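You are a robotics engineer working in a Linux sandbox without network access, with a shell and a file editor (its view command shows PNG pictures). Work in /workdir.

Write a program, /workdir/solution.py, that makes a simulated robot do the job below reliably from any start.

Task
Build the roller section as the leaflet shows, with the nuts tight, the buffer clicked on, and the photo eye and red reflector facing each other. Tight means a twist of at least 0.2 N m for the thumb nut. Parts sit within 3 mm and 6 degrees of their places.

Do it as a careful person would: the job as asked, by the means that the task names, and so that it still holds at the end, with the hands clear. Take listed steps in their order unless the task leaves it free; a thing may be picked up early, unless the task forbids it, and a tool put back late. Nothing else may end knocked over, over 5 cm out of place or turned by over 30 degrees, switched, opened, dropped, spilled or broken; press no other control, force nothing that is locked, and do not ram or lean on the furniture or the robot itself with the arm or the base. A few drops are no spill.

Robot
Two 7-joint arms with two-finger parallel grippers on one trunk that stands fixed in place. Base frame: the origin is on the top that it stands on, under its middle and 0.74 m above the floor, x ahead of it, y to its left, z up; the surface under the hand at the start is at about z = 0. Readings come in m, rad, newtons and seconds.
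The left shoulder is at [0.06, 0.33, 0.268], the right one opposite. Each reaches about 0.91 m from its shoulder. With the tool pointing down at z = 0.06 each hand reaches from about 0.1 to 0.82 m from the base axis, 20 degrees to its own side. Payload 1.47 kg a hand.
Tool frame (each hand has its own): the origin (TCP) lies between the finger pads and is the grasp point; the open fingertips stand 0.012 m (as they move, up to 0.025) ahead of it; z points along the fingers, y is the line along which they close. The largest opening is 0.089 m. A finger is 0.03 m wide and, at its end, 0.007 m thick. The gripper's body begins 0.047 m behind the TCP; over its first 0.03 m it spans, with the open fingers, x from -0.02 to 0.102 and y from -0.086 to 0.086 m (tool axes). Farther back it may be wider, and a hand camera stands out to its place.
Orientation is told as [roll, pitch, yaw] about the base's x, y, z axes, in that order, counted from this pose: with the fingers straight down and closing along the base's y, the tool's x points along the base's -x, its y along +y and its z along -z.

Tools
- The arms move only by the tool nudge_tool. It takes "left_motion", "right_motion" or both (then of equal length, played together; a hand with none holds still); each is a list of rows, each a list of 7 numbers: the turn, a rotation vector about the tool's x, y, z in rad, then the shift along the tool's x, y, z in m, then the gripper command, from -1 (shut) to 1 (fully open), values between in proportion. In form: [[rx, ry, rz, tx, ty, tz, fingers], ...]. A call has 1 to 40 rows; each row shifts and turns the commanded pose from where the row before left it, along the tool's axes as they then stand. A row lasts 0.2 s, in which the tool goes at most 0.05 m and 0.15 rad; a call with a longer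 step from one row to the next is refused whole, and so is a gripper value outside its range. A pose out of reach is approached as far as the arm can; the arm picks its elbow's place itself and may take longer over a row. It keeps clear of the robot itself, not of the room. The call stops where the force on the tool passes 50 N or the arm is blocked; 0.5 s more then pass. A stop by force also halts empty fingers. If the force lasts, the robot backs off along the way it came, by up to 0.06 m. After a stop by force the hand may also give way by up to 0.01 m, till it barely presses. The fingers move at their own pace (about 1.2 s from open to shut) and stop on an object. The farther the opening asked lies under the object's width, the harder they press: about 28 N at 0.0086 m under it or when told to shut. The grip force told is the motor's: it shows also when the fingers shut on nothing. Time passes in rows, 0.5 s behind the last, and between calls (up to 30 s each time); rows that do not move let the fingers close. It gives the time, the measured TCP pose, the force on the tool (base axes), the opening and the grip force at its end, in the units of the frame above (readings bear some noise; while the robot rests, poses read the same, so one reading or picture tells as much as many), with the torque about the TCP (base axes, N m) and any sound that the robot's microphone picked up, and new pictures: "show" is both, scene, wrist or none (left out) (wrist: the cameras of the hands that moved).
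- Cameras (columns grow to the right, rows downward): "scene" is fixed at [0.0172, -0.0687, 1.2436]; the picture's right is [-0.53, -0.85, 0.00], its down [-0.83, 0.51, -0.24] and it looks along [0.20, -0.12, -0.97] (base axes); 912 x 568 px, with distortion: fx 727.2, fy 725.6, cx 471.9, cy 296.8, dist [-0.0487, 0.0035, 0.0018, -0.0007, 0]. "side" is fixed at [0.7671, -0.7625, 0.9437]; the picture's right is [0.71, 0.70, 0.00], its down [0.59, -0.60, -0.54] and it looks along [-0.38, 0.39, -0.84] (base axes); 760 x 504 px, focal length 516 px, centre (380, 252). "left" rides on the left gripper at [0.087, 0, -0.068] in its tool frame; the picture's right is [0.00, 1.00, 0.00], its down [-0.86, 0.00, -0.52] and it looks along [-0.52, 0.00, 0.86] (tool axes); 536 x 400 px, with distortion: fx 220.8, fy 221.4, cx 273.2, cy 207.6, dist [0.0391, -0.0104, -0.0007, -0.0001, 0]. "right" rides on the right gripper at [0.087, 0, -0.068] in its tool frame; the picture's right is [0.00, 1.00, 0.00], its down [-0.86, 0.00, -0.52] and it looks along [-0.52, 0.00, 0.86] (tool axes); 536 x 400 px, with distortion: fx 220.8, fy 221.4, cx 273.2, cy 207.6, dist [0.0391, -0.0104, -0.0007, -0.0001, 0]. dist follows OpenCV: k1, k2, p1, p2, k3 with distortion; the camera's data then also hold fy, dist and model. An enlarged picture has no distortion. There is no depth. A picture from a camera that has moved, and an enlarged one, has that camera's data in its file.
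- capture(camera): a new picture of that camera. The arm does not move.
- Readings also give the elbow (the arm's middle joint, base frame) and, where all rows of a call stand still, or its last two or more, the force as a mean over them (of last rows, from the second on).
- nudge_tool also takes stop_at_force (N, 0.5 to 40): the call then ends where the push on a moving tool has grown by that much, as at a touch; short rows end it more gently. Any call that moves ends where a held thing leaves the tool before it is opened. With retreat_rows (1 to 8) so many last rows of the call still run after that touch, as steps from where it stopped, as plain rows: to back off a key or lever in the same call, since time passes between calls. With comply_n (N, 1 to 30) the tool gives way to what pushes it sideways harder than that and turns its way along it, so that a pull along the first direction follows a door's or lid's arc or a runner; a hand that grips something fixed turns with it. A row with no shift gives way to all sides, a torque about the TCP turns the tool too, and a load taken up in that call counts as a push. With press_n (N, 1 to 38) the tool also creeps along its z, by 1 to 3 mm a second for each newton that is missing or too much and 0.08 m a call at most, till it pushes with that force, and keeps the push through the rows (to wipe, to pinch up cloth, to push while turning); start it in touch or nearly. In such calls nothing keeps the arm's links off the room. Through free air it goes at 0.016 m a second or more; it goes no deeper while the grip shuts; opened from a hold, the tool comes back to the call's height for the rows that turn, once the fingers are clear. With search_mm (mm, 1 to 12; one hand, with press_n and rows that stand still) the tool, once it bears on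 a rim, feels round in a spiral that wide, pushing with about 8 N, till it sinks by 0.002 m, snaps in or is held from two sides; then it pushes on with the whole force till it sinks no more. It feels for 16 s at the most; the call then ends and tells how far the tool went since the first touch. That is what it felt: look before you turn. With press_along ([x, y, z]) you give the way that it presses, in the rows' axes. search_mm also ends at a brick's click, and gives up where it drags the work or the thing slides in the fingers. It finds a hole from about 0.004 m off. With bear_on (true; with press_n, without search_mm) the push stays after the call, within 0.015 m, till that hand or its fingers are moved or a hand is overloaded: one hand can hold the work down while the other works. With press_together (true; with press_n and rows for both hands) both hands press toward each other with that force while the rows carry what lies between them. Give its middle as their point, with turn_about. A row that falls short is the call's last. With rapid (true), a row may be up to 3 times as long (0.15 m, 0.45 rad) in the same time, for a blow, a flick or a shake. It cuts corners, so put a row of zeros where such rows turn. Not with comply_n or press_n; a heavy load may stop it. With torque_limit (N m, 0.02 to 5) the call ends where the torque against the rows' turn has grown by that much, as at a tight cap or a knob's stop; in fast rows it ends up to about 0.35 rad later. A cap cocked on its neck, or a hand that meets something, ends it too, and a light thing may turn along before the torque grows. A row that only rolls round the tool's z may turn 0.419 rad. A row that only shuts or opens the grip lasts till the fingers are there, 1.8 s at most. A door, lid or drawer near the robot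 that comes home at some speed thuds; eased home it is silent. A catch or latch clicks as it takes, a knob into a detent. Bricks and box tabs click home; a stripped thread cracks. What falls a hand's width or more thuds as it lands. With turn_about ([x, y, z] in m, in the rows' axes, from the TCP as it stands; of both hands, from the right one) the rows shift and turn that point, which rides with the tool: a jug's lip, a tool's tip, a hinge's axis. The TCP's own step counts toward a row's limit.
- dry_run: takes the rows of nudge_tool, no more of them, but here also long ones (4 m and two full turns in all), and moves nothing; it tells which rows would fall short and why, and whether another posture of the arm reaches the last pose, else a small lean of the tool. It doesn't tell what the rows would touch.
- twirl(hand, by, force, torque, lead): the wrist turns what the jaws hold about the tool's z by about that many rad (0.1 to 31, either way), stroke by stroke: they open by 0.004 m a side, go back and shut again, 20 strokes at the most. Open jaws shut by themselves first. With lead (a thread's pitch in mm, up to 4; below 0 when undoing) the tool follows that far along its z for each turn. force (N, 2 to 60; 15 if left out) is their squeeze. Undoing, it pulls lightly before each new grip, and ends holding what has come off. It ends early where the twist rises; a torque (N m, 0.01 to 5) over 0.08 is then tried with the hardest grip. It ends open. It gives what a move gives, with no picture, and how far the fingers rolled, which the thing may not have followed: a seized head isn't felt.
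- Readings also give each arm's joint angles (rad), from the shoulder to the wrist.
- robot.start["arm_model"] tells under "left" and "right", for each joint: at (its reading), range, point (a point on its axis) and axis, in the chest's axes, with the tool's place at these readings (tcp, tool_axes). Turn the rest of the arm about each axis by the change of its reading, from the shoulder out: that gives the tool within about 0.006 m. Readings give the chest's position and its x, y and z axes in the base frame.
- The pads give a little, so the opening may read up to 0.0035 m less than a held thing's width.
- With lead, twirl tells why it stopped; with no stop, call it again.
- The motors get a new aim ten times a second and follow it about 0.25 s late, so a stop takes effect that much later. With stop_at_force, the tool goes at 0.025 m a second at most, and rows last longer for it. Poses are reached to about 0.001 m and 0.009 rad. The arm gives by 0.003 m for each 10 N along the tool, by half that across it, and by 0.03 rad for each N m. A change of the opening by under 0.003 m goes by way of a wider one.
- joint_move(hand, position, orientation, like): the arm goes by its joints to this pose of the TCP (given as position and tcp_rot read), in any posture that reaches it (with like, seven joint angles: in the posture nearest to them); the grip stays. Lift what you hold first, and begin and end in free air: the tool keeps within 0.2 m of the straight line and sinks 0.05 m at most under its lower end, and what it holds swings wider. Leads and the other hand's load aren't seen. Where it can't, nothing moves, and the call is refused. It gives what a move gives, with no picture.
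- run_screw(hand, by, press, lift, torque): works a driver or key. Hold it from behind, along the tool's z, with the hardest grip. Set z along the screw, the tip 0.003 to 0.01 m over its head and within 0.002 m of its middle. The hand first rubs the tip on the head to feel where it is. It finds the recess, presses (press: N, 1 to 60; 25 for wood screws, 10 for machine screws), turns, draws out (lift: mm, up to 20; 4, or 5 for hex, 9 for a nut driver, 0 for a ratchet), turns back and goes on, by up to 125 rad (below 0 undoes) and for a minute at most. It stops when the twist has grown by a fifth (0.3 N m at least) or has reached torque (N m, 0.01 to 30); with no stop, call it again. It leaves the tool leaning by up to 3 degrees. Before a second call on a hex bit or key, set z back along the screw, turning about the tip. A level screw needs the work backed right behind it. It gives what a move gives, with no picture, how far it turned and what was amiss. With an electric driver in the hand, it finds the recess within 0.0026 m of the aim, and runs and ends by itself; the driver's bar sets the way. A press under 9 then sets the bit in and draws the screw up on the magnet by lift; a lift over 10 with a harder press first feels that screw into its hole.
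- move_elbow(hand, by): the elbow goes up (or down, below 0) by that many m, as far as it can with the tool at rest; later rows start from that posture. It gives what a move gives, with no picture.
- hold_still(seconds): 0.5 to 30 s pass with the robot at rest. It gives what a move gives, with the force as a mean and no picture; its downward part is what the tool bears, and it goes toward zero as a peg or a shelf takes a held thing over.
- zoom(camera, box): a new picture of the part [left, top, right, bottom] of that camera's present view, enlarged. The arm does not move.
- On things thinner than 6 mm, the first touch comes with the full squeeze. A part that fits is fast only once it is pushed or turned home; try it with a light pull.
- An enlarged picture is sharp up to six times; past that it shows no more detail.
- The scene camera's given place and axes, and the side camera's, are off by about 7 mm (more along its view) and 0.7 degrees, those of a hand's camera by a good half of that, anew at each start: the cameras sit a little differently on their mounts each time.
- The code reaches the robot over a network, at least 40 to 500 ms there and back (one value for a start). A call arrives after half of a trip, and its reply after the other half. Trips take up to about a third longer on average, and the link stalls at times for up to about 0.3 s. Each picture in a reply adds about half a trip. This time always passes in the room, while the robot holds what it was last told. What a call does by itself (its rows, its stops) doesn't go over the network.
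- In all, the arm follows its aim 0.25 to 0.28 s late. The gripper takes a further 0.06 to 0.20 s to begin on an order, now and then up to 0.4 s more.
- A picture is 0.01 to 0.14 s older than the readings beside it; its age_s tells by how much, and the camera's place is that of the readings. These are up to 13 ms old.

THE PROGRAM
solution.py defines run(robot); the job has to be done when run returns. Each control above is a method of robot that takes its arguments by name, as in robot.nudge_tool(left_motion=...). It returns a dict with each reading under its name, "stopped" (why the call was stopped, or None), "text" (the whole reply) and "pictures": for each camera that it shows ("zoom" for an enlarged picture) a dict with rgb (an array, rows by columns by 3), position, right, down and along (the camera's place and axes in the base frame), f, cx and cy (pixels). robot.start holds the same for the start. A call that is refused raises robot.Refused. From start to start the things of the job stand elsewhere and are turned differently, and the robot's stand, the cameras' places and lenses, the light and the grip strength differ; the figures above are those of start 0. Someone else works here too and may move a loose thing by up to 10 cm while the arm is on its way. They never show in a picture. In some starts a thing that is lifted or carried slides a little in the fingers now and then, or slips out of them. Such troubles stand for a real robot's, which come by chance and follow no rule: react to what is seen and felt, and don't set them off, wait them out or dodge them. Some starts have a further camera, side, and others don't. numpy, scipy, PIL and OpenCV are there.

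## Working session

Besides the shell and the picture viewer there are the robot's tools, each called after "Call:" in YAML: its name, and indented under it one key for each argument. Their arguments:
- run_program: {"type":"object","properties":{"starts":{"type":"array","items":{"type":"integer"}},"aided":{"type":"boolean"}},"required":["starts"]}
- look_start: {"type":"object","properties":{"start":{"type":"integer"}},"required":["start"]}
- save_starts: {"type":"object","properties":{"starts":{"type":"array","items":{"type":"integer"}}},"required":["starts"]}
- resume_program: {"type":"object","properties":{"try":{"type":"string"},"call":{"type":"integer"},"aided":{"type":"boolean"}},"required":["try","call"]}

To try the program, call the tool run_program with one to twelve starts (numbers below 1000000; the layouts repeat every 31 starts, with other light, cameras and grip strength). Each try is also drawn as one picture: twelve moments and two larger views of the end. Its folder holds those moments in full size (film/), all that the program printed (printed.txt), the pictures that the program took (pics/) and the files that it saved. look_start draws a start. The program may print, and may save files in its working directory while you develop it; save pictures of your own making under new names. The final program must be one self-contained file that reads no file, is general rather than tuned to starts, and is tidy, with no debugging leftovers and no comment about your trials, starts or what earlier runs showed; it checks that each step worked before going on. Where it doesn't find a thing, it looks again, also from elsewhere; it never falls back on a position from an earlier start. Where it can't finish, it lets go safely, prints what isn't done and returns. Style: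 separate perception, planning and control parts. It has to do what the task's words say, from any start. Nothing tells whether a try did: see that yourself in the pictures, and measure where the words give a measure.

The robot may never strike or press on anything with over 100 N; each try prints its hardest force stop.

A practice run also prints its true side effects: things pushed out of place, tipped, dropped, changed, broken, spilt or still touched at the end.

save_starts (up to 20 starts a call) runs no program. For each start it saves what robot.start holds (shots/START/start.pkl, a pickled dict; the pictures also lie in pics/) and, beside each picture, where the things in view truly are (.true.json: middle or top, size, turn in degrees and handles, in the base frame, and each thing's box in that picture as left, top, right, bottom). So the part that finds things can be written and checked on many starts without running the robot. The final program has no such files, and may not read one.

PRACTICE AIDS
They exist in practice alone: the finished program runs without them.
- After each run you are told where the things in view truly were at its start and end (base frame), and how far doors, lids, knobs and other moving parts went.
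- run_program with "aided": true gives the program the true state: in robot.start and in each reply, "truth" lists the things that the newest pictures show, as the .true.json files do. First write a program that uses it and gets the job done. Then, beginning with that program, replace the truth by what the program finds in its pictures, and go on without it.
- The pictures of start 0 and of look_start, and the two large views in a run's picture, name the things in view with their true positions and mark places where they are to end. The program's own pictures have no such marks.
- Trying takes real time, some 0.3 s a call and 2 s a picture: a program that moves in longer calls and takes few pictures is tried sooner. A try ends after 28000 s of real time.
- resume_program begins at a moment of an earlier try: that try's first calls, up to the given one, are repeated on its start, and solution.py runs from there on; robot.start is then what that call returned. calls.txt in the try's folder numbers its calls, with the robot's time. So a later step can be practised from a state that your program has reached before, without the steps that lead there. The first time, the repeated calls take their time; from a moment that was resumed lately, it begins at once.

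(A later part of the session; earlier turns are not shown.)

```bash
cd /workdir; cat src/50_arm.py src/dev_tail.py
```

```text
# ======================================================================================================================
# Control: one arm
# ======================================================================================================================

SHUT = -1.0
MOST_ROWS = 40


class Trouble(Exception):
    """Something did not go as planned; the step may be tried again."""


class Link:
    """The robot, its latest readings, and the sounds that it has heard."""

    def __init__(self, robot):
        self.robot, self.reading, self.sounds = robot, robot.start, ""

    def call(self, name, **arguments):
        """Calls a control that gives readings, and returns why it stopped, if it did."""
        try:
            self.reading = getattr(self.robot, name)(**arguments)
        except self.robot.Refused as refusal:
            raise Trouble(f"the robot refused a call ({refusal})") from refusal
        self.sounds += str(self.reading.get("heard") or "")
        return self.reading["stopped"]


class Arm:
    """One arm. load is the grasp by which it holds a part, and inside the access by which it has gone in among things."""

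    def __init__(self, link, hand):
        self.link, self.hand, self.camera = link, hand, Camera()
        self.load, self.inside = None, None
        self.lens = link.robot.start["pictures"][hand]
        self.aim, self.grip = self.pose, self._grip_for(self.opening)

    def _read(self, name):
        return self.link.reading[f"{self.hand}_{name}"]

    @property
    def pose(self):
        return pose_of(self._read("position"), Rotation.from_euler("xyz", self._read("tcp_rot")).as_matrix()) @ FINGERS_DOWN

    @property
    def opening(self):
        return self._read("opening")

    @property
    def polar(self):
        """The polar pose, with the roll counted the way the last joint has really turned."""
        polar = to_polar(self.hand, self.pose)
        joint = OUTWARD[self.hand] * self._read("joint angles")[6]
        polar[3] = joint + wrapped(polar[3] - joint)
        return polar

    @property
    def holding(self):
        return self.load is not None and self.opening > min(self.load.width - 6 * MM, 12 * MM)

    @property
    def held(self):
        """The part in the fingers, as a list."""
        return [Thing(self.load.kind, self.pose @ inverse(self.load.hold))] if self.load else []

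    @property
    def wound_up(self):
        """Whether the first and the third joint have drifted against each other, which uses up their range."""
        angles = self._read("joint angles")
        return abs(angles[0] - angles[2]) > 1.3

    @staticmethod
    def _grip_for(opening):
        return float(np.clip(2 * opening / WIDEST - 1, SHUT, 1.0))

    def _rows(self, poses, longest=ROW_SHIFT, widest=ROW_TURN):
        """Rows through the poses. They start from the measured pose, which takes out the error of the last move."""
        here = between(self.aim, self.pose, 0.5)
        here[:3, 3] = self.pose[:3, 3]
        rows = []
        for pose in poses:
            distance, angle = gap(here, pose)
            count, start = max(1, int(np.ceil(max(distance / longest, angle / widest) - 0.05))), here
            for k in range(count):
                there = between(start, pose, (k + 1) / count)
                change = inverse(here) @ there
                rows.append([*map(float, rotation_vector(change)), *map(float, change[:3, 3]), self.grip])
                here = there
        return rows

    def _still(self, count):
        return [[0.0] * 6 + [self.grip]] * count

    def _play(self, rows, **options):
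        for first in range(0, len(rows), MOST_ROWS):
            stopped = self.link.call("nudge_tool", **{f"{self.hand}_motion": rows[first:first + MOST_ROWS]}, **options)
            if stopped:
                self.aim = self.pose
                return stopped
        return None

    def reaches(self, poses):
        """Asks the robot whether the tool can go through these poses from where it is."""
        rows = self._rows(poses, np.inf, np.inf)
        try:
            return f"{self.hand} hand would fall short" not in self.link.robot.dry_run(**{f"{self.hand}_motion": rows})
        except self.link.robot.Refused:
            return False

    def move(self, *poses):
        """Goes through the poses in free air."""
        for way in (poses, poses[-1:]):
            stopped = self._play(self._rows(way) + self._still(2))
            distance, angle = gap(self.pose, poses[-1])
            arrived = not stopped and distance < 0.008 and angle < 0.06
            self.aim = poses[-1] if arrived else self.pose
            if arrived:
                return
            if stopped or distance > 0.05:
                break
        if self.load and not self.holding:
            raise Trouble(f"the {self.load.kind.name} has slipped out of the fingers")
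        raise Trouble(f"the {self.hand} arm did not get where it should ({stopped or 'it fell short'})")

    def settle(self, goal, tolerance=0.7 * MM):
        """Corrects the pose until this one is met."""
        for _ in range(4):
            distance, angle = gap(self.pose, goal)
            if np.linalg.norm((self.pose - goal)[:2, 3]) < tolerance and distance < 3 * MM and angle < 0.007:
                break
            self.move(goal)

    def approach(self, goal, force):
        """Goes slowly to this pose, or till it meets this force. Tells how far before the pose it ended."""
        direction = unit((goal - self.pose)[:3, 3])
        if not self._play(self._rows([goal], 0.01) + self._still(1), stop_at_force=force):
            self.aim = goal
        return (goal - self.pose)[:3, 3] @ direction

    def lower(self, height, force):
        """Goes straight down to this height, or till it meets this force."""
        self.approach(pose_of((*self.pose[:2, 3], height), between(self.aim, self.pose, 0.5)[:3, :3]), force)

    def unwind(self):
        """Takes the posture that leaves the joints the most range. The hand has to be high over the table."""
        half = -OUTWARD[self.hand] * float(self.polar[1]) / 2
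        with contextlib.suppress(Trouble):
            self.link.call("joint_move", hand=self.hand, position=list(self._read("position")),
                           orientation=list(self._read("tcp_rot")), like=[half, 0.1, half, 1.55, 0.0, 1.5, 0.0])
        self.aim = self.pose

    def press(self, force, rows=2, **options):
        """Pushes straight down with this force."""
        stopped = self._play(self._still(rows), press_n=force, press_along=(-self.pose[2, :3]).tolist(), **options)
        self.aim = self.pose
        return stopped

    def set_opening(self, opening, wait=True):
        """Without wait, the fingers go there during the next move."""
        self.grip = self._grip_for(opening)
        if wait:
            self._play(self._still(2))

    def feel_in(self, width):
        """Presses lightly and feels round for a hole. Tells whether the held part sank into one or is held by one."""
        return "held from two sides" in (self.press(8, search_mm=width / MM) or "")

    def twirl(self, torque, lead):
        """Turns what is between the fingers on. Tells how far, and why it stopped, if it did."""
        stopped = self.link.call("twirl", hand=self.hand, by=31, force=15, torque=torque, lead=lead / MM)
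        self.aim, self.grip = self.pose, self._grip_for(self.opening)
        return self.link.reading.get("fingers rolled", 0.0), stopped or ""

    def look(self, thing=None, share=0.56):
        """An enlarged view of this thing, or else of the table under the hand, that takes this share of the picture."""
        size = np.array(self.lens["rgb"].shape[1::-1])
        middle, half = np.array([size[0] / 2, 0.0]), share * size / 2
        if thing:
            local = moved(inverse(self.pose @ self.camera.mount) @ thing.pose, thing.kind.shape.corners)
            pixels = local[:, :2] / np.maximum(local[:, 2:], 0.01) * self.lens["f"] + (self.lens["cx"], self.lens["cy"])
            low, high = np.clip([pixels.min(axis=0) - 25, pixels.max(axis=0) + 25], 0, size)
            half = size / 2 * np.clip(((high - low) / size).max(), 0.3, 0.85)
            middle = np.array([(low[0] + high[0]) / 2, max((low[1] + high[1]) / 2, high[1] - half[1])])
        middle = np.clip(middle, half, size - half)
        reply = self.link.robot.zoom(camera=self.hand, box=[round(float(edge)) for edge in (*(middle - half), *(middle + half))])
        return View(reply["pictures"]["zoom"], self.camera, self.pose, self.opening)


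# ---- development recorder
import pickle, time, traceback
DEV = dict(MODE)


class Recorder:
    def __init__(self, robot):
        self._robot, self.start, self.Refused = robot, robot.start, robot.Refused
        self.log = [("start", {}, self._slim(robot.start))]
        self.t = 0.0

    @staticmethod
    def _slim(reply):
        return {k: ({c: {a: b for a, b in p.items() if a != "rgb"} for c, p in v.items()} if k == "pictures" else v) for k, v in reply.items()}

    def __getattr__(self, name):
        def call(**kw):
            reply = getattr(self._robot, name)(**kw)
            self.log.append((name, kw, self._slim(reply)))
            self.t = reply.get("t", self.t)
            if len(self.log) % 25 == 0:
                self.save()
            return reply
        return call

    def save(self):
        pickle.dump(self.log, open("log.pkl", "wb"))


_run, _print = run, print


def run(robot):
    global print, STEPS
    rec = Recorder(robot)
    notes = open("notes.txt", "w", buffering=1)

    def print(*a):
        text = " ".join(map(str, a))
        notes.write(f"[{len(rec.log) - 1} t={rec.t:.0f} cpu={time.process_time():.0f}] {text}\n")
        if not text.startswith(" ") and not text.endswith(": done"):
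            _print(f"[{len(rec.log) - 1}]", text[:200])
    if "steps" in DEV:
        STEPS = [STEPS[i] for i in DEV["steps"]]
    if DEV.get("quick"):
        Builder.tighten = lambda self, step, transfer: None
    init = Builder.__init__

    def keep(self, r):
        init(self, r); rec.builder = self
    Builder.__init__ = keep
    bearings = Builder.get_bearings

    def noted(self):
        bearings(self)
        pickle.dump(([(t.kind.name, t.pose, t.score) for t in self.scene.things], self.scene.table.low, self.scene.table.high,
                     {h: (a.camera.mount, a.camera.skew, a.camera.table_colour) for h, a in self.arms.items()}), open("scene.pkl", "wb"))
        print("stock lacking:", [k.name for k in (*PARTS, RACK) if self.scene.lacking(k) > 0], "weak:", [(t.kind.name, round(t.score, 2)) for t in self.scene.things if t.score < 0.5])
    Builder.get_bearings = noted
    try:
        _run(rec)
    except Exception:
        _print(traceback.format_exc()[-900:])
    print("end; done", len(rec.builder.done), "t", round(rec.t), "cpu", round(time.process_time()))
    rec.save()
```

```bash
cd /workdir; cat src/60_build.py
```

```text
# ======================================================================================================================
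# Control: getting about and looking
# ======================================================================================================================

SURVEYS = (((0.5, 55), (0.5, 5), (0.5, -45), (0.27, -65), (0.27, 0), (0.27, 70)),
           ((0.56, 75), (0.56, 30), (0.56, -20), (0.4, -70), (0.36, -30), (0.36, 35), (0.3, 100)))
PARKED = 0.5, 85


class Impossible(Exception):
    """The job can't be finished."""


class Observer:
    """Moves the working arm about and keeps the scene up to date.

    missing lists the kind and the last position of each part that has left its known place."""

    def __init__(self, robot):
        self.link = Link(robot)
        self.arms = {hand: Arm(self.link, hand) for hand in HANDS}
        self.arm, self.scene, self.missing = None, None, []

    def use(self, hand):
        """Makes this the working hand, with the other one out of its way."""
        if self.arm is not self.arms[hand]:
            self.arm = self.arms[other(hand)]
            self.swing(*PARKED)
            self.arm = self.arms[hand]
        if self.arm.wound_up and not self.arm.load:
            self.swing(PARKED[0], np.clip(OUTWARD[hand] * np.degrees(self.arm.polar[1]), -20, PARKED[1]))
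            self.arm.unwind()

    def swing(self, reach, bearing):
        """Goes high over the table to this reach and this bearing (degrees outward) from the shoulder."""
        self.travel(from_polar(self.arm.hand, [reach, OUTWARD[self.arm.hand] * np.radians(bearing), SURVEY_HEIGHT, 0, 0, 0]))

    def way(self, hand, start, end, opening, grasp=None, absent=None):
        things = self.scene.without(absent) if self.scene else []
        return route(Room(things + self.arms[other(hand)].held), hand, start, to_polar(hand, end), opening, grasp)

    def travel(self, end, opening=None):
        arm = self.arm
        poses = self.way(arm.hand, arm.polar, end, max(arm.opening, opening or 0.0), arm.load)
        if poses is None:
            raise Trouble(f"there is no clear way for the {arm.hand} arm")
        if opening:
            arm.set_opening(opening, wait=False)
        arm.move(*poses)

    def view_of(self, position, height=SURVEY_HEIGHT, roll=0.0):
        """A view from as nearly above this position as the working arm gets; higher up, where something is in the way."""
        arm = self.arm
        polar = to_polar(arm.hand, shift(*position[:2], height) @ FINGERS_DOWN)
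        polar[[0, 1, 3]] = np.clip(polar[0], 0.27, 0.58 if height > 0.3 else 0.62), np.clip(polar[1], -1.9, 1.9), roll
        tool = from_polar(arm.hand, polar)
        if self.scene and height < SURVEY_HEIGHT and min(Room(self.scene.things).round_hand(tool, arm.opening)) < 0.015:
            return self.view_of(position, min(SURVEY_HEIGHT, height + 0.05), roll)
        self.travel(tool)
        return arm.look()

    def views_of(self, position, height, rolls):
        """Views of a position from several sides, with the hand that gets above it best."""
        awkward = {hand: abs(np.linalg.norm(position[:2] - SHOULDERS[hand][:2]) - 0.42) for hand in HANDS}
        self.use(self.arm.hand if awkward[self.arm.hand] < 0.2 else min(HANDS, key=awkward.get))
        return [self.view_of(position, height, roll) for roll in sorted(rolls, reverse=bool(self.arm.polar[3] > 0))]

    def survey(self, stations):
        """Views of the whole table from both hands."""
        views = []
        for hand in HANDS if self.arm is not self.arms["right"] else HANDS[::-1]:
            self.use(hand)
            for reach, bearing in stations:
                self.swing(reach, bearing)
                views.append(self.arm.look())
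        return views

    def plate_views(self, plate):
        """Views of the plate from opposite sides with each hand."""
        views = []
        for hand in (self.arm.hand, other(self.arm.hand)):
            self.use(hand)
            for roll in (1.5, 0.0, -1.5):
                views.append(self.view_of(plate.pose[:3, 3], 0.29 if roll else 0.2, roll))
        return views

    def get_bearings(self):
        """Finds the plate, calibrates the hands' cameras on it, and takes stock."""
        views = self.survey(SURVEYS[0])
        for arm in self.arms.values():
            balance(arm.camera, [view for view in views if view.camera is arm.camera])
        plate = find_plate(views)
        if plate is None:
            views += self.survey(SURVEYS[1])
            plate = find_plate(views)
        if plate is None:
            raise Impossible("the bed plate was not found")
        calibrate([plate], views, loose=True)
        self.scene = Scene(plate, views)
        views += self.plate_views(plate)
        calibrate([plate], views, loose=True)
        self.scene.take_stock(views)
        calibrate([plate] + [thing for thing in self.scene.loose if thing.score > 0.6 and thing.kind in (*LONG_PARTS, STOP)], views)
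        if any(self.scene.lacking(kind) for kind in PARTS):
            self.scene.add_parts(self.survey(SURVEYS[1]), PARTS)

    def forget(self, thing):
        if thing in self.scene.loose:
            self.scene.loose.remove(thing)
            self.missing.append((thing.kind, thing.pose[:3, 3]))

    def refresh(self, views):
        """Checks the loose things in these views. Tells whether none has gone."""
        gone = self.scene.refresh(views)
        for thing in gone:
            print(f"a {thing.kind.name} is no longer where it was")
            self.forget(thing)
        return not gone

    def watch_plate(self):
        """Brings the plate's pose up to date from the hover, or from higher up if that fails."""
        arm, scene = self.arm, self.scene
        before, hover = scene.plate.pose, arm.aim
        if not scene.refresh_plate([arm.look(share=0.7)], arm.held):
            for roll in (0.0, 1.5, -1.5):
                if scene.refresh_plate([self.view_of(before[:3, 3], roll=roll)], arm.held, far=True):
                    break
            else:
                raise Trouble("the bed plate was not recognised")
            self.travel(hover)
        if gap(before, scene.plate.pose)[0] > 0.015 or gap(before, scene.plate.pose)[1] > 0.08:
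            raise Trouble("the bed plate has moved")

    def pin_down(self, kind, views, area):
        """Looks in these views for a part that lies any way, and makes sure of it from close by. Tells whether it did."""
        scene = self.scene
        if any(view.frames(view.project(scene.plate.pose[:3, 3])) for view in views):
            scene.refresh_plate(views)
        self.refresh(views)
        for guess in find_anyhow(kind, views, scene.things, area):
            close = self.views_of(guess.pose[:3, 3], 0.27 if kind in LONG_PARTS else 0.17, (-1.4, 0.0, 1.4))
            found = find_anyhow(kind, close, scene.things, area.around(guess.pose[:3, 3], kind.shape.radius + 0.05), [guess])
            print("  found", kind.name, [(round(t.score, 2), t.askew, np.round(t.pose[:3, 3] / MM).tolist(), np.round(t.pose[2, :3], 2).tolist()) for t in [guess] + found[:1]])
            if found and found[0].score > 0.45:
                scene.loose.append(found[0])
                return True
        return False

    def seek(self, kind, position):
        """Looks for a lacking part round a position. Tells whether it was found."""
        views = self.views_of(position, SURVEY_HEIGHT, (-1.6, 0.0, 1.6))
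        return self.pin_down(kind, views, self.scene.table.around(position, 0.22 + kind.shape.radius))

    def find_missing(self, needed):
        """Looks for each missing part where it was last, and for those of the needed kind also everywhere else."""
        scene, wanted = self.scene, not any(thing.kind is needed for thing in self.scene.loose)
        while self.missing:
            kind, position = self.missing.pop(0)
            if scene.lacking(kind) > 0 and not self.seek(kind, position):
                wanted |= kind is needed
            elif kind is needed:
                wanted = False
        if wanted and scene.lacking(needed) > 0:
            for stations in (SURVEYS[0], None, SURVEYS[1]):
                if self.pin_down(needed, self.survey(stations) if stations else self.plate_views(scene.plate), scene.table):
                    return


# ======================================================================================================================
# Control: the job
# ======================================================================================================================

ATTEMPTS = 22
NUT_TORQUE = 0.35
AIMS = ((0, 0, 0), (0, 0, 0), (2, 0, 0), (-2, 0, 0), (0, 2, 0), (0, -2, 0), (0, 0, 0.012), (0, 0, -0.012))


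class Builder(Observer):
    """Builds the parts in, one at a time.

    transfer is the latest one, setbacks the accesses that went wrong in this step, and turned how far this step's nut
    has been run down."""

    def __init__(self, robot):
        super().__init__(robot)
        self.transfer, self.setbacks, self.dead_ends, self.turned, self.done = None, [], 0, 0.0, []

    def enter(self, access, tool, distance):
        """Goes from the hover to this distance before a pose."""
        self.arm.inside = access
        self.arm.move(access.before(tool, distance))

    def withdraw(self):
        """Goes back to the hover, the way it came. A held part is first lifted straight up."""
        arm = self.arm
        access, here = arm.inside, pose_of(arm.pose[:3, 3], arm.aim[:3, :3])
        rise = min(NEAR, max(0.0, access.hover[2, 3] - here[2, 3]))
        freed = shift(z=min(rise, 0.01 * bool(arm.load))) @ here
        arm.move(freed, access.before(freed, rise), pose_of(access.hover[:3, 3], here[:3, :3]))
        arm.inside = None

    def let_go(self):
        self.arm.set_opening(self.arm.inside.opening)
        self.arm.load = None
        self.withdraw()

    def check_load(self):
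        """Makes sure that the part is still held, and notes if it has slid or turned between the pads."""
        arm, grasp = self.arm, self.arm.load
        if not arm.holding:
            raise Trouble(f"the {grasp.kind.name} has slipped out of the fingers")
        across, forward, pitch = slip_in_hand(grasp.kind, arm.held[0].pose, arm.look(arm.held[0]))
        part = inverse(grasp.hold)
        grasp.hold = inverse(pose_of(part[:3, 3] + (across, 0.0, forward), (turn(y=pitch) @ part)[:3, :3]))
        grasp.sag += max(forward, 0.0)

    def is_fresh(self, *accesses):
        return not any(access.resembles(setback) for access in accesses for setback in self.setbacks)

    def choose(self, step):
        """The best transfer that has not gone wrong before and that the robot confirms to be in reach."""
        transfers = Planner(self.scene, step, self.arm.hand).transfers()
        for transfer in itertools.islice((each for each in transfers if self.is_fresh(each.pick, each.put)), 40):
            pick, put, grasp = transfer.pick, transfer.put, transfer.grasp
            carrying = self.way(pick.hand, to_polar(pick.hand, pick.hover), put.hover, grasp.width, grasp, transfer.thing)
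            if carrying:
                self.use(pick.hand)
                going = self.way(pick.hand, self.arm.polar, pick.hover, pick.opening)
                if going and self.arm.reaches([*thinned(going), *pick.way_in(), pick.hover, *thinned(carrying), *put.way_in()]):
                    return transfer
        return None

    def close_in(self, transfer):
        """Brings the open hand near the part, looking on the way. Tells False if things have been moved."""
        arm, thing, pick, planned = self.arm, transfer.thing, transfer.pick, transfer.thing.pose
        for last in (False, True):
            self.travel(pick.hover, pick.opening)
            if not self.refresh([arm.look()]):
                return False
            if thing.kind is NUT and abs(planned[2, 2]) > 0.999:
                thing.pose = pose_of(thing.pose[:3, 3], planned[:3, :3])
            distance, angle = gap(planned, thing.pose)
            if distance > 4 * MM or angle > 0.1:
                return False
            self.enter(pick, thing.pose @ transfer.grasp.hold, NEAR)
            if last or self.scene.confirm(thing, arm.look(thing)):
                return True
            self.withdraw()

    def grip(self, grasp, access, tool, tolerance=2.5 * MM):
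        """Goes the last of the way to a tool pose and closes the fingers on the part there."""
        arm, name = self.arm, grasp.kind.name
        short = arm.approach(access.before(tool, NEARER), 6)
        if short < 5 * MM:
            arm.settle(access.before(tool, NEARER), np.clip((access.opening - grasp.width) / 6, 0.6 * MM, 1.2 * MM))
            short = arm.approach(tool, 6)
            if grasp.kind in ROLLERS and 3 * MM < short < 0.022:
                short = arm.approach(tool, 16)
        if short > 4 * MM:
            raise Trouble(f"the fingers met something above the {name}")
        arm.set_opening(0.0)
        if not -2.5 * MM - tolerance < arm.opening - grasp.width < tolerance:
            arm.set_opening(max(access.opening, arm.opening + 6 * MM))
            raise Trouble(f"the fingers did not close on the {name}")
        error = inverse(tool) @ arm.pose
        grasp.hold = grasp.hold @ shift(error[0, 3], 0.0, error[2, 3]) @ turn(y=rotation_vector(error)[1])

    def pick(self, transfer):
        thing = transfer.thing
        try:
            self.grip(transfer.grasp, transfer.pick, thing.pose @ transfer.grasp.hold, (5 if thing.askew else 2.5) * MM)
        except Trouble:
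            self.forget(thing)
            raise
        self.scene.loose.remove(thing)
        self.arm.load = transfer.grasp
        self.withdraw()

    def hand_over(self, transfer):
        """Holds the part out for the other hand, which takes it by two other faces."""
        giver, (grasp, take) = self.arm, transfer.taking
        self.travel(transfer.put.tool)
        self.check_load()
        tool = giver.held[0].pose @ grasp.hold
        self.arm = taker = self.arms[take.hand]
        self.travel(take.hover, take.opening)
        if not giver.holding:
            raise Trouble(f"the {grasp.kind.name} has slipped out of the fingers")
        self.enter(take, tool, NEAR)
        self.grip(grasp, take, tool)
        taker.load, taker.inside = grasp, None
        self.arm, giver.inside = giver, transfer.put
        self.let_go()
        self.use(taker.hand)

    def set_down(self, put, target):
        """Lays the held part on the table. One that was turned over or held askew is looked at anew."""
        arm, kind = self.arm, self.arm.load.kind
        self.travel(put.hover)
        self.check_load()
        tool = target @ arm.load.hold
        self.enter(put, tool, NEAR)
        short = arm.approach(put.before(tool, -6 * MM), 4)
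        if short > 0.03 and arm.holding:
            raise Trouble(f"the {kind.name} met something on its way down")
        thing = Thing(kind, plainest(kind, target))
        self.scene.loose.append(thing)
        if self.transfer.thing.askew or abs(tool[2, 2]) < 0.99 or short > 0.011:
            self.forget(thing)
        self.let_go()

    def build_in(self, step, transfer):
        """Brings the held part into its place and lets go of it. Where it doesn't go in, the aim is varied a little."""
        arm, put = self.arm, transfer.put
        place = inverse(self.scene.plate.pose) @ transfer.target
        self.travel(put.hover)
        for trial, (along, across, yaw) in enumerate(AIMS):
            self.check_load()
            self.watch_plate()
            target = self.scene.plate.pose @ place
            goal = target @ flat_pose(along * MM, across * MM, yaw) @ arm.load.hold
            self.enter(put, goal, step.entry + 6 * MM)
            arm.settle(put.before(goal, step.entry + 6 * MM))
            if self.seat(step, target, patient=trial >= 2) or not arm.holding:
                if step.kind in (SLEEVE, EYE, REFLECTOR) and gap(arm.pose, goal)[1] > 0.03:
                    arm.approach(pose_of(arm.pose[:3, 3], goal[:3, :3]), 10)
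                self.scene.built.append(step)
                self.let_go()
                return
            self.withdraw()
        raise Trouble(f"the {step.kind.name} does not go into its place")

    def seat(self, step, target, patient):
        """Lowers the held part, feeling for the way in where it catches. Tells whether it got to its place; a nut only
        goes as far as the start of the thread. A long part that stands on a stud's tip is felt in only if patient."""
        arm, kind, grasp = self.arm, step.kind, self.arm.load
        height = (target @ grasp.hold)[2, 3] + THREAD_LENGTH * (kind is NUT)
        self.link.sounds, slack = "", 1.7 * MM - grasp.sag * (kind is NUT)
        for _ in range(3):
            arm.lower(height - 3 * MM - grasp.sag, 8)
            if kind is BUFFER and "snap" not in self.link.sounds and arm.holding:
                arm.press(28, rows=8)
            above = arm.pose[2, 3] - height
            if kind in LONG_PARTS and above > step.entry - 5 * MM and not patient:
                return False
            if above > slack and arm.holding and "snap" not in self.link.sounds:
                slack = (4.2 if arm.feel_in((3 if kind is NUT else 4) * MM) else 1.7) * MM
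            ends = kind.shape.corners[[kind.shape.corners[:, 0].argmin(), kind.shape.corners[:, 0].argmax()]] * (kind is not NUT)
            aside = np.linalg.norm((moved(arm.held[0].pose, ends) - moved(target, ends))[:, :2], axis=1).max()
            print("  seat", kind.name, round(above / MM, 1), round((arm.pose[2, 3] - height) / MM, 1), "aside", round(aside / MM, 1), np.round((inverse(arm.pose) @ (arm.held[0].pose - target))[:2, 3] / MM, 1), self.link.sounds)
            if kind is BUFFER and "snap" in self.link.sounds:
                return True
            if not arm.holding or aside > 6.5 * MM:
                return False
            if kind is not BUFFER and arm.pose[2, 3] - height < slack:
                return True
        return False

    def verify(self, step):
        """Looks whether a part that felt seated is at its place. If it isn't seen there, it is looked for elsewhere."""
        scene = self.scene
        place = scene.plate.pose @ step.place
        if scene.shows_built(step, [self.arm.look(Thing(step.kind, place))]):
            return
        views = self.views_of(place[:3, 3], 0.24, (-1.2, 1.2))
        scene.built.remove(step)
        scene.refresh_plate(views, [Thing(step.kind, place)])
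        if not scene.shows_built(step, views):
            known = sum(thing.kind is step.kind for thing in scene.loose)
            self.missing.append((step.kind, place[:3, 3]))
            self.find_missing(step.kind)
            parts = [thing for thing in scene.loose if thing.kind is step.kind]
            there = [thing for thing in parts if scene.is_at(step, thing.pose)]
            if len(parts) > known and not there:
                raise Trouble(f"the {step.kind.name} is not in its place")
            scene.loose = [thing for thing in scene.loose if thing not in there]
        scene.built.append(step)

    def tighten(self, step):
        """Runs a nut down its stud till it is tight."""
        grasp, ways = Planner(self.scene, step, self.arm.hand).twirlings()
        for way in sorted(ways, key=lambda way: not self.is_fresh(way)):
            self.use(way.hand)
            going = self.way(way.hand, self.arm.polar, way.hover, way.opening)
            if going and self.arm.reaches([*thinned(going), *way.way_in()]):
                break
        else:
            raise Impossible("no way was found to turn the thumb nut")
        self.setbacks.append(way)
        before = self.scene.plate.pose
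        self.travel(way.hover, way.opening)
        self.watch_plate()
        goal = self.scene.plate.pose @ inverse(before) @ way.tool
        self.enter(way, goal, NEARER + 0.01)
        self.grip(grasp, way, goal)
        doubted, whole = self.turned > 0, 2 * np.pi * THREAD_LENGTH / THREAD_PITCH
        for _ in range(6):
            angle, stopped = self.arm.twirl(NUT_TORQUE, THREAD_PITCH)
            self.turned += max(angle, 0.1)
            print("  twirl", angle, stopped, round((self.arm.pose[2, 3] - goal[2, 3]) / MM, 1))
            if "rose to the torque" in stopped and (doubted or self.turned > 0.6 * whole):
                self.withdraw()
                return
            if stopped or self.arm.pose[2, 3] < goal[2, 3] - THREAD_LENGTH - 3 * MM:
                break
        raise Trouble("the thumb nut did not get tight")

    def note_loss(self):
        """Notes if a part has left the fingers. It will lie a little way back from where the hand came to a stop."""
        arm = self.arm
        if arm.load and not arm.holding:
            back = (self.transfer.thing.pose - arm.pose)[:3, 3] * (1, 1, 0)
            self.missing.append((arm.load.kind, arm.pose[:3, 3] + unit(back) * min(0.1, np.linalg.norm(back))))
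            arm.load = None

    def recover(self, step):
        """Gets the hands up and empty."""
        for self.arm in sorted(self.arms.values(), key=lambda arm: arm is self.arm):
            self.note_loss()
        if self.arm.inside:
            hover = self.arm.inside.hover
            if not self.arm.load:
                self.arm.set_opening(max(self.arm.inside.opening, self.arm.opening))
            with contextlib.suppress(Trouble):
                self.withdraw()
            self.note_loss()
            self.arm.inside = None
            self.arm.move(hover)
        idle = self.arms[other(self.arm.hand)]
        if idle.load or OUTWARD[idle.hand] * idle.polar[1] < np.radians(PARKED[1] - 20):
            hand, self.arm = (idle if idle.load else self.arm).hand, None
            self.use(hand)
        if self.arm.load:
            self.set_down(*self.choose_spot(step))

    def choose_spot(self, step):
        """The way to a spot for the held part, if possible one from which a hand can go on with it."""
        arm, planner = self.arm, Planner(self.scene, step, self.arm.hand)
        for going_on in (True, False):
            for put, target in itertools.islice(planner.set_downs(arm.hand, arm.load, going_on=going_on), 12):
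                carrying = self.way(arm.hand, arm.polar, put.hover, arm.opening, arm.load)
                if carrying and self.is_fresh(put) and arm.reaches([*thinned(carrying), *put.way_in()]):
                    self.setbacks.append(put)
                    return put, target
        raise Impossible(f"there is no room to lay the {arm.load.kind.name} down")

    def advance(self, step):
        """Takes the step's part one transfer further."""
        self.find_missing(step.kind)
        parts = [thing for thing in self.scene.loose if thing.kind is step.kind]
        if not parts:
            raise Impossible(f"no {step.kind.name} was found")
        transfer = self.choose(step)
        if transfer is None:
            self.start_afresh(parts)
        self.transfer = transfer
        self.setbacks.append(transfer.pick)
        if not self.close_in(transfer):
            self.setbacks.pop()
            return
        self.pick(transfer)
        self.setbacks[-1] = transfer.put
        if transfer.final:
            self.build_in(step, transfer)
        elif transfer.taking:
            self.hand_over(transfer)
        else:
            self.set_down(transfer.put, transfer.target)
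        self.setbacks.pop()

    def start_afresh(self, parts):
        """With no way left, those that went wrong get another chance, and else the parts are looked at anew."""
        if not self.setbacks:
            self.dead_ends += 1
            if self.dead_ends > 2:
                raise Impossible(f"no hand can get at the {parts[0].kind.name}")
            for thing in parts:
                self.forget(thing)
        self.setbacks = []
        raise Trouble(f"no way was found to bring the {parts[0].kind.name} to its place")

    def carry_out(self, step):
        self.setbacks, self.turned, self.dead_ends = [], 0.0, 0
        for _ in range(ATTEMPTS):
            try:
                self.recover(step)
                if step not in self.scene.built:
                    self.advance(step)
                if step in self.scene.built:
                    self.verify(step)
                    if step.kind is NUT:
                        self.tighten(step)
                    return
            except Trouble as trouble:
                print(f"{step.name}: {trouble}")
                if any(arm.load and not arm.holding for arm in self.arms.values()):
                    self.setbacks = self.setbacks[:-1]
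        raise Impossible(f"{step.name} could not be built in")

    def build(self):
        self.get_bearings()
        for step in STEPS:
            self.carry_out(step)
            self.done.append(step)
            print(f"{step.name}: done")

    def finish(self):
        """Lays down whatever is still held and takes the hand clear."""
        try:
            if self.scene and len(self.done) < len(STEPS):
                self.recover(STEPS[len(self.done)])
            self.swing(*PARKED)
        except (Impossible, Trouble) as reason:
            print("The hand could not be put away:", reason)


def thinned(poses):
    return poses[::-max(3, len(poses) // 12 + 1)][::-1]


def run(robot):
    builder = Builder(robot)
    try:
        builder.build()
    except (Impossible, Trouble) as reason:
        print(f"Giving up: {reason}. Not done:", ", ".join(step.name for step in STEPS[len(builder.done):]))
    builder.finish()
```

```bash
cd /workdir; cat src/34_scene.py src/30_camera.py
```

```text
class Scene:
    """What is known to stand on the table. Parts that are built in are kept by their places on the plate."""

    def __init__(self, plate, views):
        self.plate, self.built, self.loose = plate, [], []
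        self.table = find_table(views)
        self.leaflet = find_leaflet(views, plate, self.table)

    @property
    def assembly(self):
        return [self.plate] + [Thing(step.kind, self.plate.pose @ step.place) for step in self.built]

    @property
    def things(self):
        return self.assembly + ([self.leaflet] if self.leaflet else []) + self.loose

    def without(self, thing):
        return [each for each in self.things if each is not thing]

    def lacking(self, kind):
        return kind.count - sum(thing.kind is kind for thing in self.things)

    def add_parts(self, views, kinds):
        """Looks in these views for the upright parts of these kinds that are not yet known."""
        for kind in kinds:
            if self.lacking(kind) > 0:
                self.loose += find_parts(kind, views, self.things, self.lacking(kind), self.table)

    def take_stock(self, views):
        """Finds all loose things. The rollers hide the rack, and the rack tells how high they lie, so they come twice."""
        self.add_parts(views, (RAIL, BAR, *ROLLERS, RACK))
        rollers = [thing for thing in self.loose if thing.kind in ROLLERS]
        for roller in rollers:
            again = grounded(roller.kind, spot_under(roller.pose), np.eye(4), views, self.without(roller), 8 * MM, 0.03)
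            roller.pose, roller.score = again.pose, again.score
        self.loose = [thing for thing in self.loose if thing not in rollers or thing.score > SURE]
        self.add_parts(views, PARTS)

    def follow(self, thing, views):
        """A loose thing as these views show it near its known pose, or None if too little of it is in view."""
        others = self.without(thing)
        views = [line.view for line in outlines(thing.kind.shape, thing.pose, views, others, 2) if line.share > 0.6]
        if not views:
            return None
        now = judged(thing.kind, *fit(thing.kind.shape, thing.pose, views, others, resting(4 * MM, 0.1)), others)
        if now.score < SURE:
            now = surest([now, refined(thing.kind, thing.pose, views, others, 12 * MM, 0.15)])
        return best_of_lookalikes(now, views, others) if thing.kind in (EYE, REFLECTOR) and not thing.askew else now

    def refresh(self, views):
        """Brings the loose things in these views up to date, and returns those that have gone from their places."""
        gone = []
        for thing in self.loose:
            now = self.follow(thing, views)
            if now and now.score > 0.42 and not (thing.askew and now.score < 0.8 * thing.score):
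                thing.pose, thing.score = now.pose, now.score
            elif now and now.score < 0.25 and thing.kind is not RACK:
                gone.append(thing)
        return gone

    def confirm(self, thing, view):
        """Whether a close view, which may show only a piece of a loose thing, has it in its known pose."""
        others = self.without(thing)
        pose, lines = fit(thing.kind.shape, thing.pose, [view], others, resting(2 * MM, 0.03), reaches=(2.5, 1.5, 1))
        print("  near", thing.kind.name, round(edge_support(pose, lines) / thing.kind.clarity, 2), [round(l.share, 2) for l in lines], np.round((pose - thing.pose)[:2, 3] / MM, 1))
        if edge_support(pose, lines) < 0.45 * thing.kind.clarity or gap(pose, thing.pose)[0] > 4 * MM:
            return False
        thing.pose = between(thing.pose, pose, 0.5)
        return True

    def refresh_plate(self, views, also=(), far=False):
        """Follows shifts of the plate. It is recognised by all that is built on it, and then measured by its own edges,
        since the parts have some play. Tells whether it was recognised."""
        kind, before, others = assembly_kind(tuple(self.built)), self.plate.pose, self.loose + list(also)
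        now = judged(kind, *fit(kind.shape, before, views, others, resting(3 * MM, 0.015)), others)
        if now.score < SURE:
            guesses = [before, *(snap(kind.shape, before, views, others, 0.11, 0.6, 5) if far else ())]
            now = surest([now] + [refined(kind, guess, views, others, 20 * MM, 0.1) for guess in guesses])
        if now.score < 0.42:
            return False
        others += [Thing(step.kind, now.pose @ step.place) for step in self.built]
        pose, lines = fit(PLATE.shape, now.pose, views, others, resting(3 * MM, 0.015), reaches=(2.5, 1.5, 1, 1))
        if sum(line.share for line in lines) < 0.12 or edge_support(pose, lines) < 0.45:
            pose = now.pose
        print("  plate", round(now.score, 2), np.round((pose - before)[:2, 3] / MM, 1))
        self.plate.pose = between(before, pose, 0.6) if gap(before, pose)[0] < 2.5 * MM else pose
        return True

    def is_at(self, step, pose):
        """Whether a part in this pose is at a step's place; a nut may still be up on its thread."""
        error = min((inverse(self.plate.pose @ step.place) @ pose @ same for same in step.kind.symmetries),
                    key=lambda error: -np.trace(error))
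        angles = rotation_vector(error) * (step.kind not in ROLLERS, 1, step.kind is not NUT)
        return (np.linalg.norm(error[:2, 3]) < 5 * MM and abs(error[2, 3]) < 3.5 * MM + THREAD_LENGTH * (step.kind is NUT)
                and np.linalg.norm(angles[:2]) < 0.25 and abs(angles[2]) < 0.09)

    def shows_built(self, step, views):
        """Whether these views show a built-in part at its place."""
        place = self.plate.pose @ step.place
        others = [thing for thing in self.things if not np.array_equal(thing.pose, place)]
        freedom = np.array([4 * MM, 4 * MM, 2 * MM, 0.02, 0.02, 0.1])
        guesses = [shift(z=THREAD_LENGTH) @ place, place] if step.kind is NUT else [place]
        found = surest(judged(step.kind, *fit(step.kind.shape, guess, views, others, freedom), others) for guess in guesses)
        print("  verify", round(found.score, 2), np.round((inverse(self.plate.pose) @ (found.pose - place))[:3, 3] / MM, 1), round(np.degrees(wrapped(yaw_of(found.pose) - yaw_of(place))), 1))
        return found.score > 0.5 and self.is_at(step, found.pose)


def slip_in_hand(kind, guess, view):
    """How a gripped part has slid along the pads (in the tool's axes) and turned between them, as far as a view tells.

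    The camera sees a nut only well enough to tell the sum of its two slides, and a bar has no marks along it."""
    axes = view.tool[:3, [2, 0, 1]]
    freedom = np.array([4 * MM, 4 * MM, 1.5 * MM, 0.02, 0.02, 0.1])
    best = judged(kind, *fit(kind.shape, guess, [view], (), freedom, axes, (2.5, 1.5, 1, 1)), ())
    for pose in snap(kind.shape, guess, [view], (), 14 * MM, 0.45, 2, axes):
        slid = judged(kind, *fit(kind.shape, pose, [view], (), freedom, axes, (1.5, 1, 1)), ())
        best = slid if slid.score > 1.1 * best.score else best
    across, _, forward = view.tool[:3, :3].T @ (best.pose - guess)[:3, 3]
    pitch = rotation_vector(best.pose @ inverse(guess)) @ view.tool[:3, 1]
    print("  in hand", kind.name, round(best.score, 2), round(across / MM, 1), round(forward / MM, 1), round(np.degrees(pitch), 1))
    if kind is NUT:
        across, forward = min(across + forward, 0.0), max(across + forward, 0.0)
    least = (np.inf if kind is BAR else 3.5 * MM, 2.2 * MM, 0.07 if kind in ROLLERS else 3 * MM / kind.shape.radius)
    slip = np.array([across, forward, pitch])
    return slip * (np.abs(slip) > least) * (best.score > 0.3)
# ======================================================================================================================
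# Perception: pictures, and how well a shape in a pose explains them
# ======================================================================================================================

BEIGE = np.array([1.03, 1.0, 0.81])
LIKELY, SURE = 0.35, 0.55


def band(values, low, high, soft):
    return np.clip(np.minimum(values - low, high - values) / soft + 0.5, 0.0, 1.0)


TINTS = {
    "plain": lambda hue, sat, val: band(sat, -1, 0.155, 0.04),
    "steel": lambda hue, sat, val: np.maximum(band(sat, -1, 0.17, 0.04), band(val, 0, 0.55, 0.2) * band(sat, -1, 0.45, 0.1)),
    "shiny": lambda hue, sat, val: band(sat, -1, 0.19, 0.04) * band(val, 0.5, 9, 0.2),
    "grey": lambda hue, sat, val: band(sat, -1, 0.175, 0.04) * band(val, 0.22, 0.9, 0.12),
    "white": lambda hue, sat, val: band(sat, -1, 0.16, 0.04) * band(val, 0.6, 9, 0.2),
    "black": lambda hue, sat, val: band(val, -1, 0.55, 0.12) * band(sat, -1, 0.5, 0.1),
    "red": lambda hue, sat, val: band((hue + 60) % 360, 40, 75, 5) * band(sat, 0.4, 2, 0.15),
    "orange": lambda hue, sat, val: band(hue, 15, 35, 5) * band(sat, 0.48, 2, 0.12),
    "wood": lambda hue, sat, val: band(hue, 24, 43, 5) * band(sat, 0.3, 0.6, 0.06),
    "gold": lambda hue, sat, val: band(hue, 36, 72, 5) * band(sat + 0.25 * np.clip(val - 1, 0, 1), 0.48, 2, 0.1),
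    "yellow": lambda hue, sat, val: band(hue, 46, 68, 5) * band(sat, 0.42, 2, 0.1),
    "blue": lambda hue, sat, val: band(hue, 190, 245, 15) * band(sat, 0.22, 2, 0.1),
    "table": lambda hue, sat, val: band(hue, 42, 60, 5) * band(sat, 0.165, 0.29, 0.03),
}


@dataclass(eq=False)
class Camera:
    """A hand's camera: where it sits on the tool, how its picture is shifted, and how it renders the table's colour."""
    mount: np.ndarray = field(default_factory=CAMERA_MOUNT.copy)
    skew: np.ndarray = field(default_factory=lambda: np.zeros(2))
    table_colour: np.ndarray = field(default_factory=BEIGE.copy)


@dataclass(eq=False)
class Thing:
    """A thing is askew if it does not lie flat on the table, the plate or the rack."""
    kind: Kind
    pose: np.ndarray
    score: float = 1.0
    askew: bool = False


class View:
    """An enlarged picture from a hand's camera, with the tool's pose and opening at that moment."""

    def __init__(self, picture, camera, tool, opening):
        self.rgb, self.camera, self.tool = picture["rgb"], camera, tool
        self.focal, self.centre = picture["f"], np.array([picture["cx"], picture["cy"]]) - 0.5
        self.fingers = finger_shape(2 * round(opening / MM / 2))
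        self.size = np.array(self.rgb.shape[1::-1])
        self._tints, self._grain = {}, (None, None)

    @property
    def pose(self):
        return self.tool @ self.camera.mount

    @property
    def eye(self):
        return self.pose[:3, 3]

    def project(self, points):
        local = moved(inverse(self.pose), points)
        return (local[..., :2] / np.maximum(local[..., 2:], 1e-3) + self.camera.skew) * self.focal + self.centre

    def frames(self, pixels, border=3):
        return ((pixels > border) & (pixels < self.size - 1 - border)).all(axis=-1)

    def pixel_size(self, point):
        return max(moved(inverse(self.pose), point)[2], 0.05) / self.focal

    def sees(self, points, blockers=()):
        """Which points are in the picture and not behind the fingers, the robot's stand or the given things."""
        seen = self.frames(self.project(points))
        if not seen.any():
            return seen
        shapes, poses = zip((self.fingers, self.tool), (STAND, np.eye(4)), *((t.kind.shape, t.pose) for t in blockers))
        poses, eye = np.array(poses), self.eye
        middles = np.einsum("nij,nj->ni", poses[:, :3, :3], [shape.middle for shape in shapes]) + poses[:, :3, 3] - eye
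        asides = (middles * middles).sum(axis=1) - (unit(points[seen] - eye) @ middles.T).max(axis=0) ** 2
        for shape, pose, aside in zip(shapes, poses, asides):
            if aside < shape.radius ** 2 and seen.any():
                back = inverse(pose)
                seen[seen] = ~shape.hides(moved(back, points[seen]), moved(back, eye), 0.0)
        return seen

    @cached_property
    def light(self):
        return cv2.GaussianBlur(((np.arange(256, dtype=np.float32) / 255) ** 2.2)[self.rgb], (0, 0), 0.6)

    @cached_property
    def directions(self):
        picture = cv2.GaussianBlur(np.log(self.rgb + np.float32(25)), (0, 0), 0.8)
        dx, dy = (cv2.Sobel(picture, cv2.CV_32F, *order, scale=1 / 8) for order in ((1, 0), (0, 1)))
        steps = np.dstack([(dx * dx - dy * dy).mean(axis=2), 2 * (dx * dy).mean(axis=2)])
        return steps / (np.linalg.norm(steps, axis=2, keepdims=True) + 0.02 ** 2)

    def grain(self, blur):
        """The edges as a field of doubled directions, so that a blurred copy still tells an edge's direction."""
        if self._grain[0] != blur:
            self._grain = blur, cv2.GaussianBlur(self.directions, (0, 0), max(0.8, 0.6 * blur))
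        return self._grain[1]

    @cached_property
    def colours(self):
        """Hue in degrees, saturation, and brightness against the table's, with the camera's cast taken out."""
        balanced = cv2.GaussianBlur(self.rgb.astype(np.float32), (0, 0), 1.0) + 1
        balanced *= (BEIGE / self.camera.table_colour).astype(np.float32)
        hue, saturation, value = cv2.split(cv2.cvtColor(balanced, cv2.COLOR_RGB2HSV))
        table = value[(np.abs(hue - 50) < 20) & (np.abs(saturation - 0.21) < 0.05)]
        return hue, saturation, value / np.clip(np.percentile(table, 65) if table.size > 5000 else 150, 90, 230)

    def tint(self, name):
        """How much each pixel looks like this colour, from 0 to 1."""
        if name not in self._tints:
            self._tints[name] = TINTS[name](*self.colours).astype(np.float32)
        return self._tints[name]


def sample(image, pixels, border=cv2.BORDER_REPLICATE):
    pixels = np.asarray(pixels, np.float32)
    return cv2.remap(image, pixels.reshape(len(pixels), -1, 2), None, cv2.INTER_LINEAR, borderMode=border).reshape(
        pixels.shape[:-1] + image.shape[2:])


def doubled(normals):
    """Directions in a picture with their angles doubled, so that opposite ones are the same."""
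    return np.stack([normals[..., 0] ** 2 - normals[..., 1] ** 2, 2 * normals.prod(axis=-1)], axis=-1)


def balance(camera, views):
    """Takes the most common pale yellowish colour in front of the robot as the table's."""
    spots = np.array(list(itertools.product(np.arange(0.1, 0.55, 0.01), np.arange(-0.45, 0.45, 0.01), [0.0])))
    colours = np.vstack([sample(cv2.blur(view.rgb, (5, 5)), pixels[view.frames(pixels)]) for view in views
                         for pixels in [view.project(spots)] if view.frames(pixels).any()]) + 1.0
    ratios = np.log(colours / colours[:, 1:2])
    ratios = ratios[(colours[:, 1] > 70) & (np.abs(ratios - np.log(BEIGE)).max(axis=1) < 0.25)]
    mode = np.array([np.median(ratios[:, 0]), 0.0, np.percentile(ratios[:, 2], 30)])
    for width in (0.06, 0.04, 0.03, 0.03):
        mode = np.average(ratios, axis=0, weights=np.exp(-0.5 * ((ratios - mode) ** 2).sum(axis=1) / width ** 2) + 1e-12)
    camera.table_colour = np.exp(mode)


class Outline:
    """The edge points of a shape that one view should show, and where the picture has edges near them."""

    def __init__(self, view, shape, pose, blockers, most):
        self.view = view
        eye = moved(inverse(pose), view.eye)
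        sight = eye - shape.edge_points
        first, second = (shape.first * sight).sum(axis=1) > 0, (shape.second * sight).sum(axis=1) > 0
        chosen = np.flatnonzero((first ^ second) | (first & second & shape.sharp))
        chosen = chosen[::max(1, int(view.frames(view.project(moved(pose, shape.edge_points[chosen]))).sum()) // most)]
        chosen = chosen[~shape.hides(shape.edge_points[chosen], eye, -0.2 * MM)]
        weights = np.where((first ^ second)[chosen], 1.0, 0.5) * shape.edge_weights[chosen]
        seen = view.sees(moved(pose, shape.edge_points[chosen]), blockers)
        self.share = weights[seen].sum() / max(weights.sum(), 1.0)
        self.points, self.tangents = shape.edge_points[chosen[seen]], shape.tangents[chosen[seen]]
        self.weights = weights[seen]

    def project(self, pose):
        pixels = self.view.project(moved(pose, self.points))
        along = unit(self.view.project(moved(pose, self.points + 0.5 * MM * self.tangents)) - pixels)
        return pixels, along[:, ::-1] * (-1, 1)

    def match(self, pose, reach):
        """Looks across each edge, within this distance, for the nearest clear step in the picture."""
        pixels, self.normals = self.project(pose)
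        self.pixel = self.view.pixel_size(moved(pose, self.points.mean(axis=0)))
        self.reach = float(np.clip(reach / self.pixel, 2.0, 16.0))
        offsets = np.arange(-np.ceil(self.reach) - 1.5, np.ceil(self.reach) + 1.6, 0.5)
        line = pixels[:, None] + offsets[:, None] * self.normals[:, None]
        sideways = (self.normals[:, ::-1] * (1, -1))[:, None]
        profile = sum(sample(self.view.light, line + side * sideways) for side in (-1.2, 0, 1.2)) / 3
        step = np.sqrt(((profile[:, 4:] - profile[:, :-4]) ** 2).mean(axis=2))
        contrast = step / ((profile[:, 4:] + profile[:, :-4]).mean(axis=2) / 2 + 0.02)
        offsets = offsets[2:-2]
        peaks = (step[:, 1:-1] >= step[:, :-2]) & (step[:, 1:-1] > step[:, 2:])
        clear = peaks * (contrast ** 2 / (contrast ** 2 + 0.12 ** 2))[:, 1:-1]
        best = (clear * np.exp(-(offsets[1:-1] / self.reach) ** 2)).argmax(axis=1)
        rows = np.arange(len(pixels))
        before, at, after = (step[rows, best + k] for k in range(3))
        found = offsets[best + 1] + np.clip(0.25 * (before - after) / np.minimum(before - 2 * at + after, -1e-9), -0.5, 0.5)
        self.targets = (pixels * self.normals).sum(axis=1) + found
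        aligned = (unit(sample(self.view.directions, pixels + found[:, None] * self.normals)) * doubled(self.normals)).sum(axis=1)
        self.clear = clear[rows, best] * np.clip(0.2 + 1.2 * aligned, 0.0, 1.0)

    def equations(self, pose):
        """The misses in pixels, their weights, and their slopes along shifts of the points in the camera's frame."""
        local = moved(inverse(self.view.pose) @ pose, self.points)
        misses = (self.view.project(moved(pose, self.points)) * self.normals).sum(axis=1) - self.targets
        depth = np.maximum(local[:, 2:], 1e-3)
        slopes = np.column_stack([self.normals, -(self.normals * local[:, :2] / depth).sum(axis=1)]) * self.view.focal / depth
        noise = max(0.5, 0.3 * MM / self.pixel, self.reach / 4)
        weights = self.weights * self.clear / (noise ** 2 + misses ** 2) / max(1.0, len(misses) / 40) ** 0.5
        return misses, weights, slopes, local

    def pose_slopes(self, pose, slopes, axes):
        """The slopes along the thing's shifts and turns about these axes through its origin."""
        slopes = slopes @ self.view.pose[:3, :3].T @ axes
        return np.column_stack([slopes, np.cross(self.points @ pose[:3, :3].T @ axes, slopes)])

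    def support(self, pose):
        """The share of the outline that lies on edges of the picture."""
        self.match(pose, 1.2 * MM)
        misses = self.equations(pose)[0]
        near = np.exp(-0.5 * (misses / max(0.9, 0.6 * MM / self.pixel)) ** 2)
        return float(np.average(self.clear * near, weights=self.weights))


def outlines(shape, pose, views, blockers, most=3, points=260):
    """The outlines in those views that show the most of the shape."""
    corners = moved(pose, shape.face_points[::max(1, len(shape.face_points) // 40)])
    framed = sorted(views, key=lambda view: -view.frames(view.project(corners)).mean())
    found = [Outline(view, shape, pose, blockers, points) for view in framed[:most] if view.frames(view.project(corners)).any()]
    return [outline for outline in found if len(outline.points) >= 10 and outline.share > 0.08]


def nudged(pose, values, axes):
    return pose_of(pose[:3, 3] + axes @ values[:3], turn(*axes @ values[3:])[:3, :3] @ pose[:3, :3])


def resting(distance=10 * MM, angle=0.3):
    """How freely a thing that stands on something level may differ from a guess: three shifts and three turns."""
    return np.array([distance, distance, 1e-6, 1e-6, 1e-6, angle])


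def fit(shape, guess, views, blockers=(), freedom=resting(), axes=np.eye(3), reaches=(4, 2.5, 1.5, 1)):
    """The pose near the guess in which the shape's edges best meet the pictures', and its outlines there."""
    values, pose, lines = np.zeros(6), guess, []
    for index, reach in enumerate(reaches):
        if index % 2 == 0:
            lines = outlines(shape, pose, views, blockers)
        for line in lines:
            line.match(pose, reach * MM)
        for _ in range(2):
            matrix, vector = np.eye(6), -values / freedom
            for line in lines:
                misses, weights, slopes, _ = line.equations(pose)
                slopes = line.pose_slopes(pose, slopes, axes) * freedom
                matrix, vector = matrix + slopes.T @ (slopes * weights[:, None]), vector - slopes.T @ (weights * misses)
            values = values + np.linalg.solve(matrix, vector) * freedom
            pose = nudged(guess, values, axes)
    return pose, lines
```

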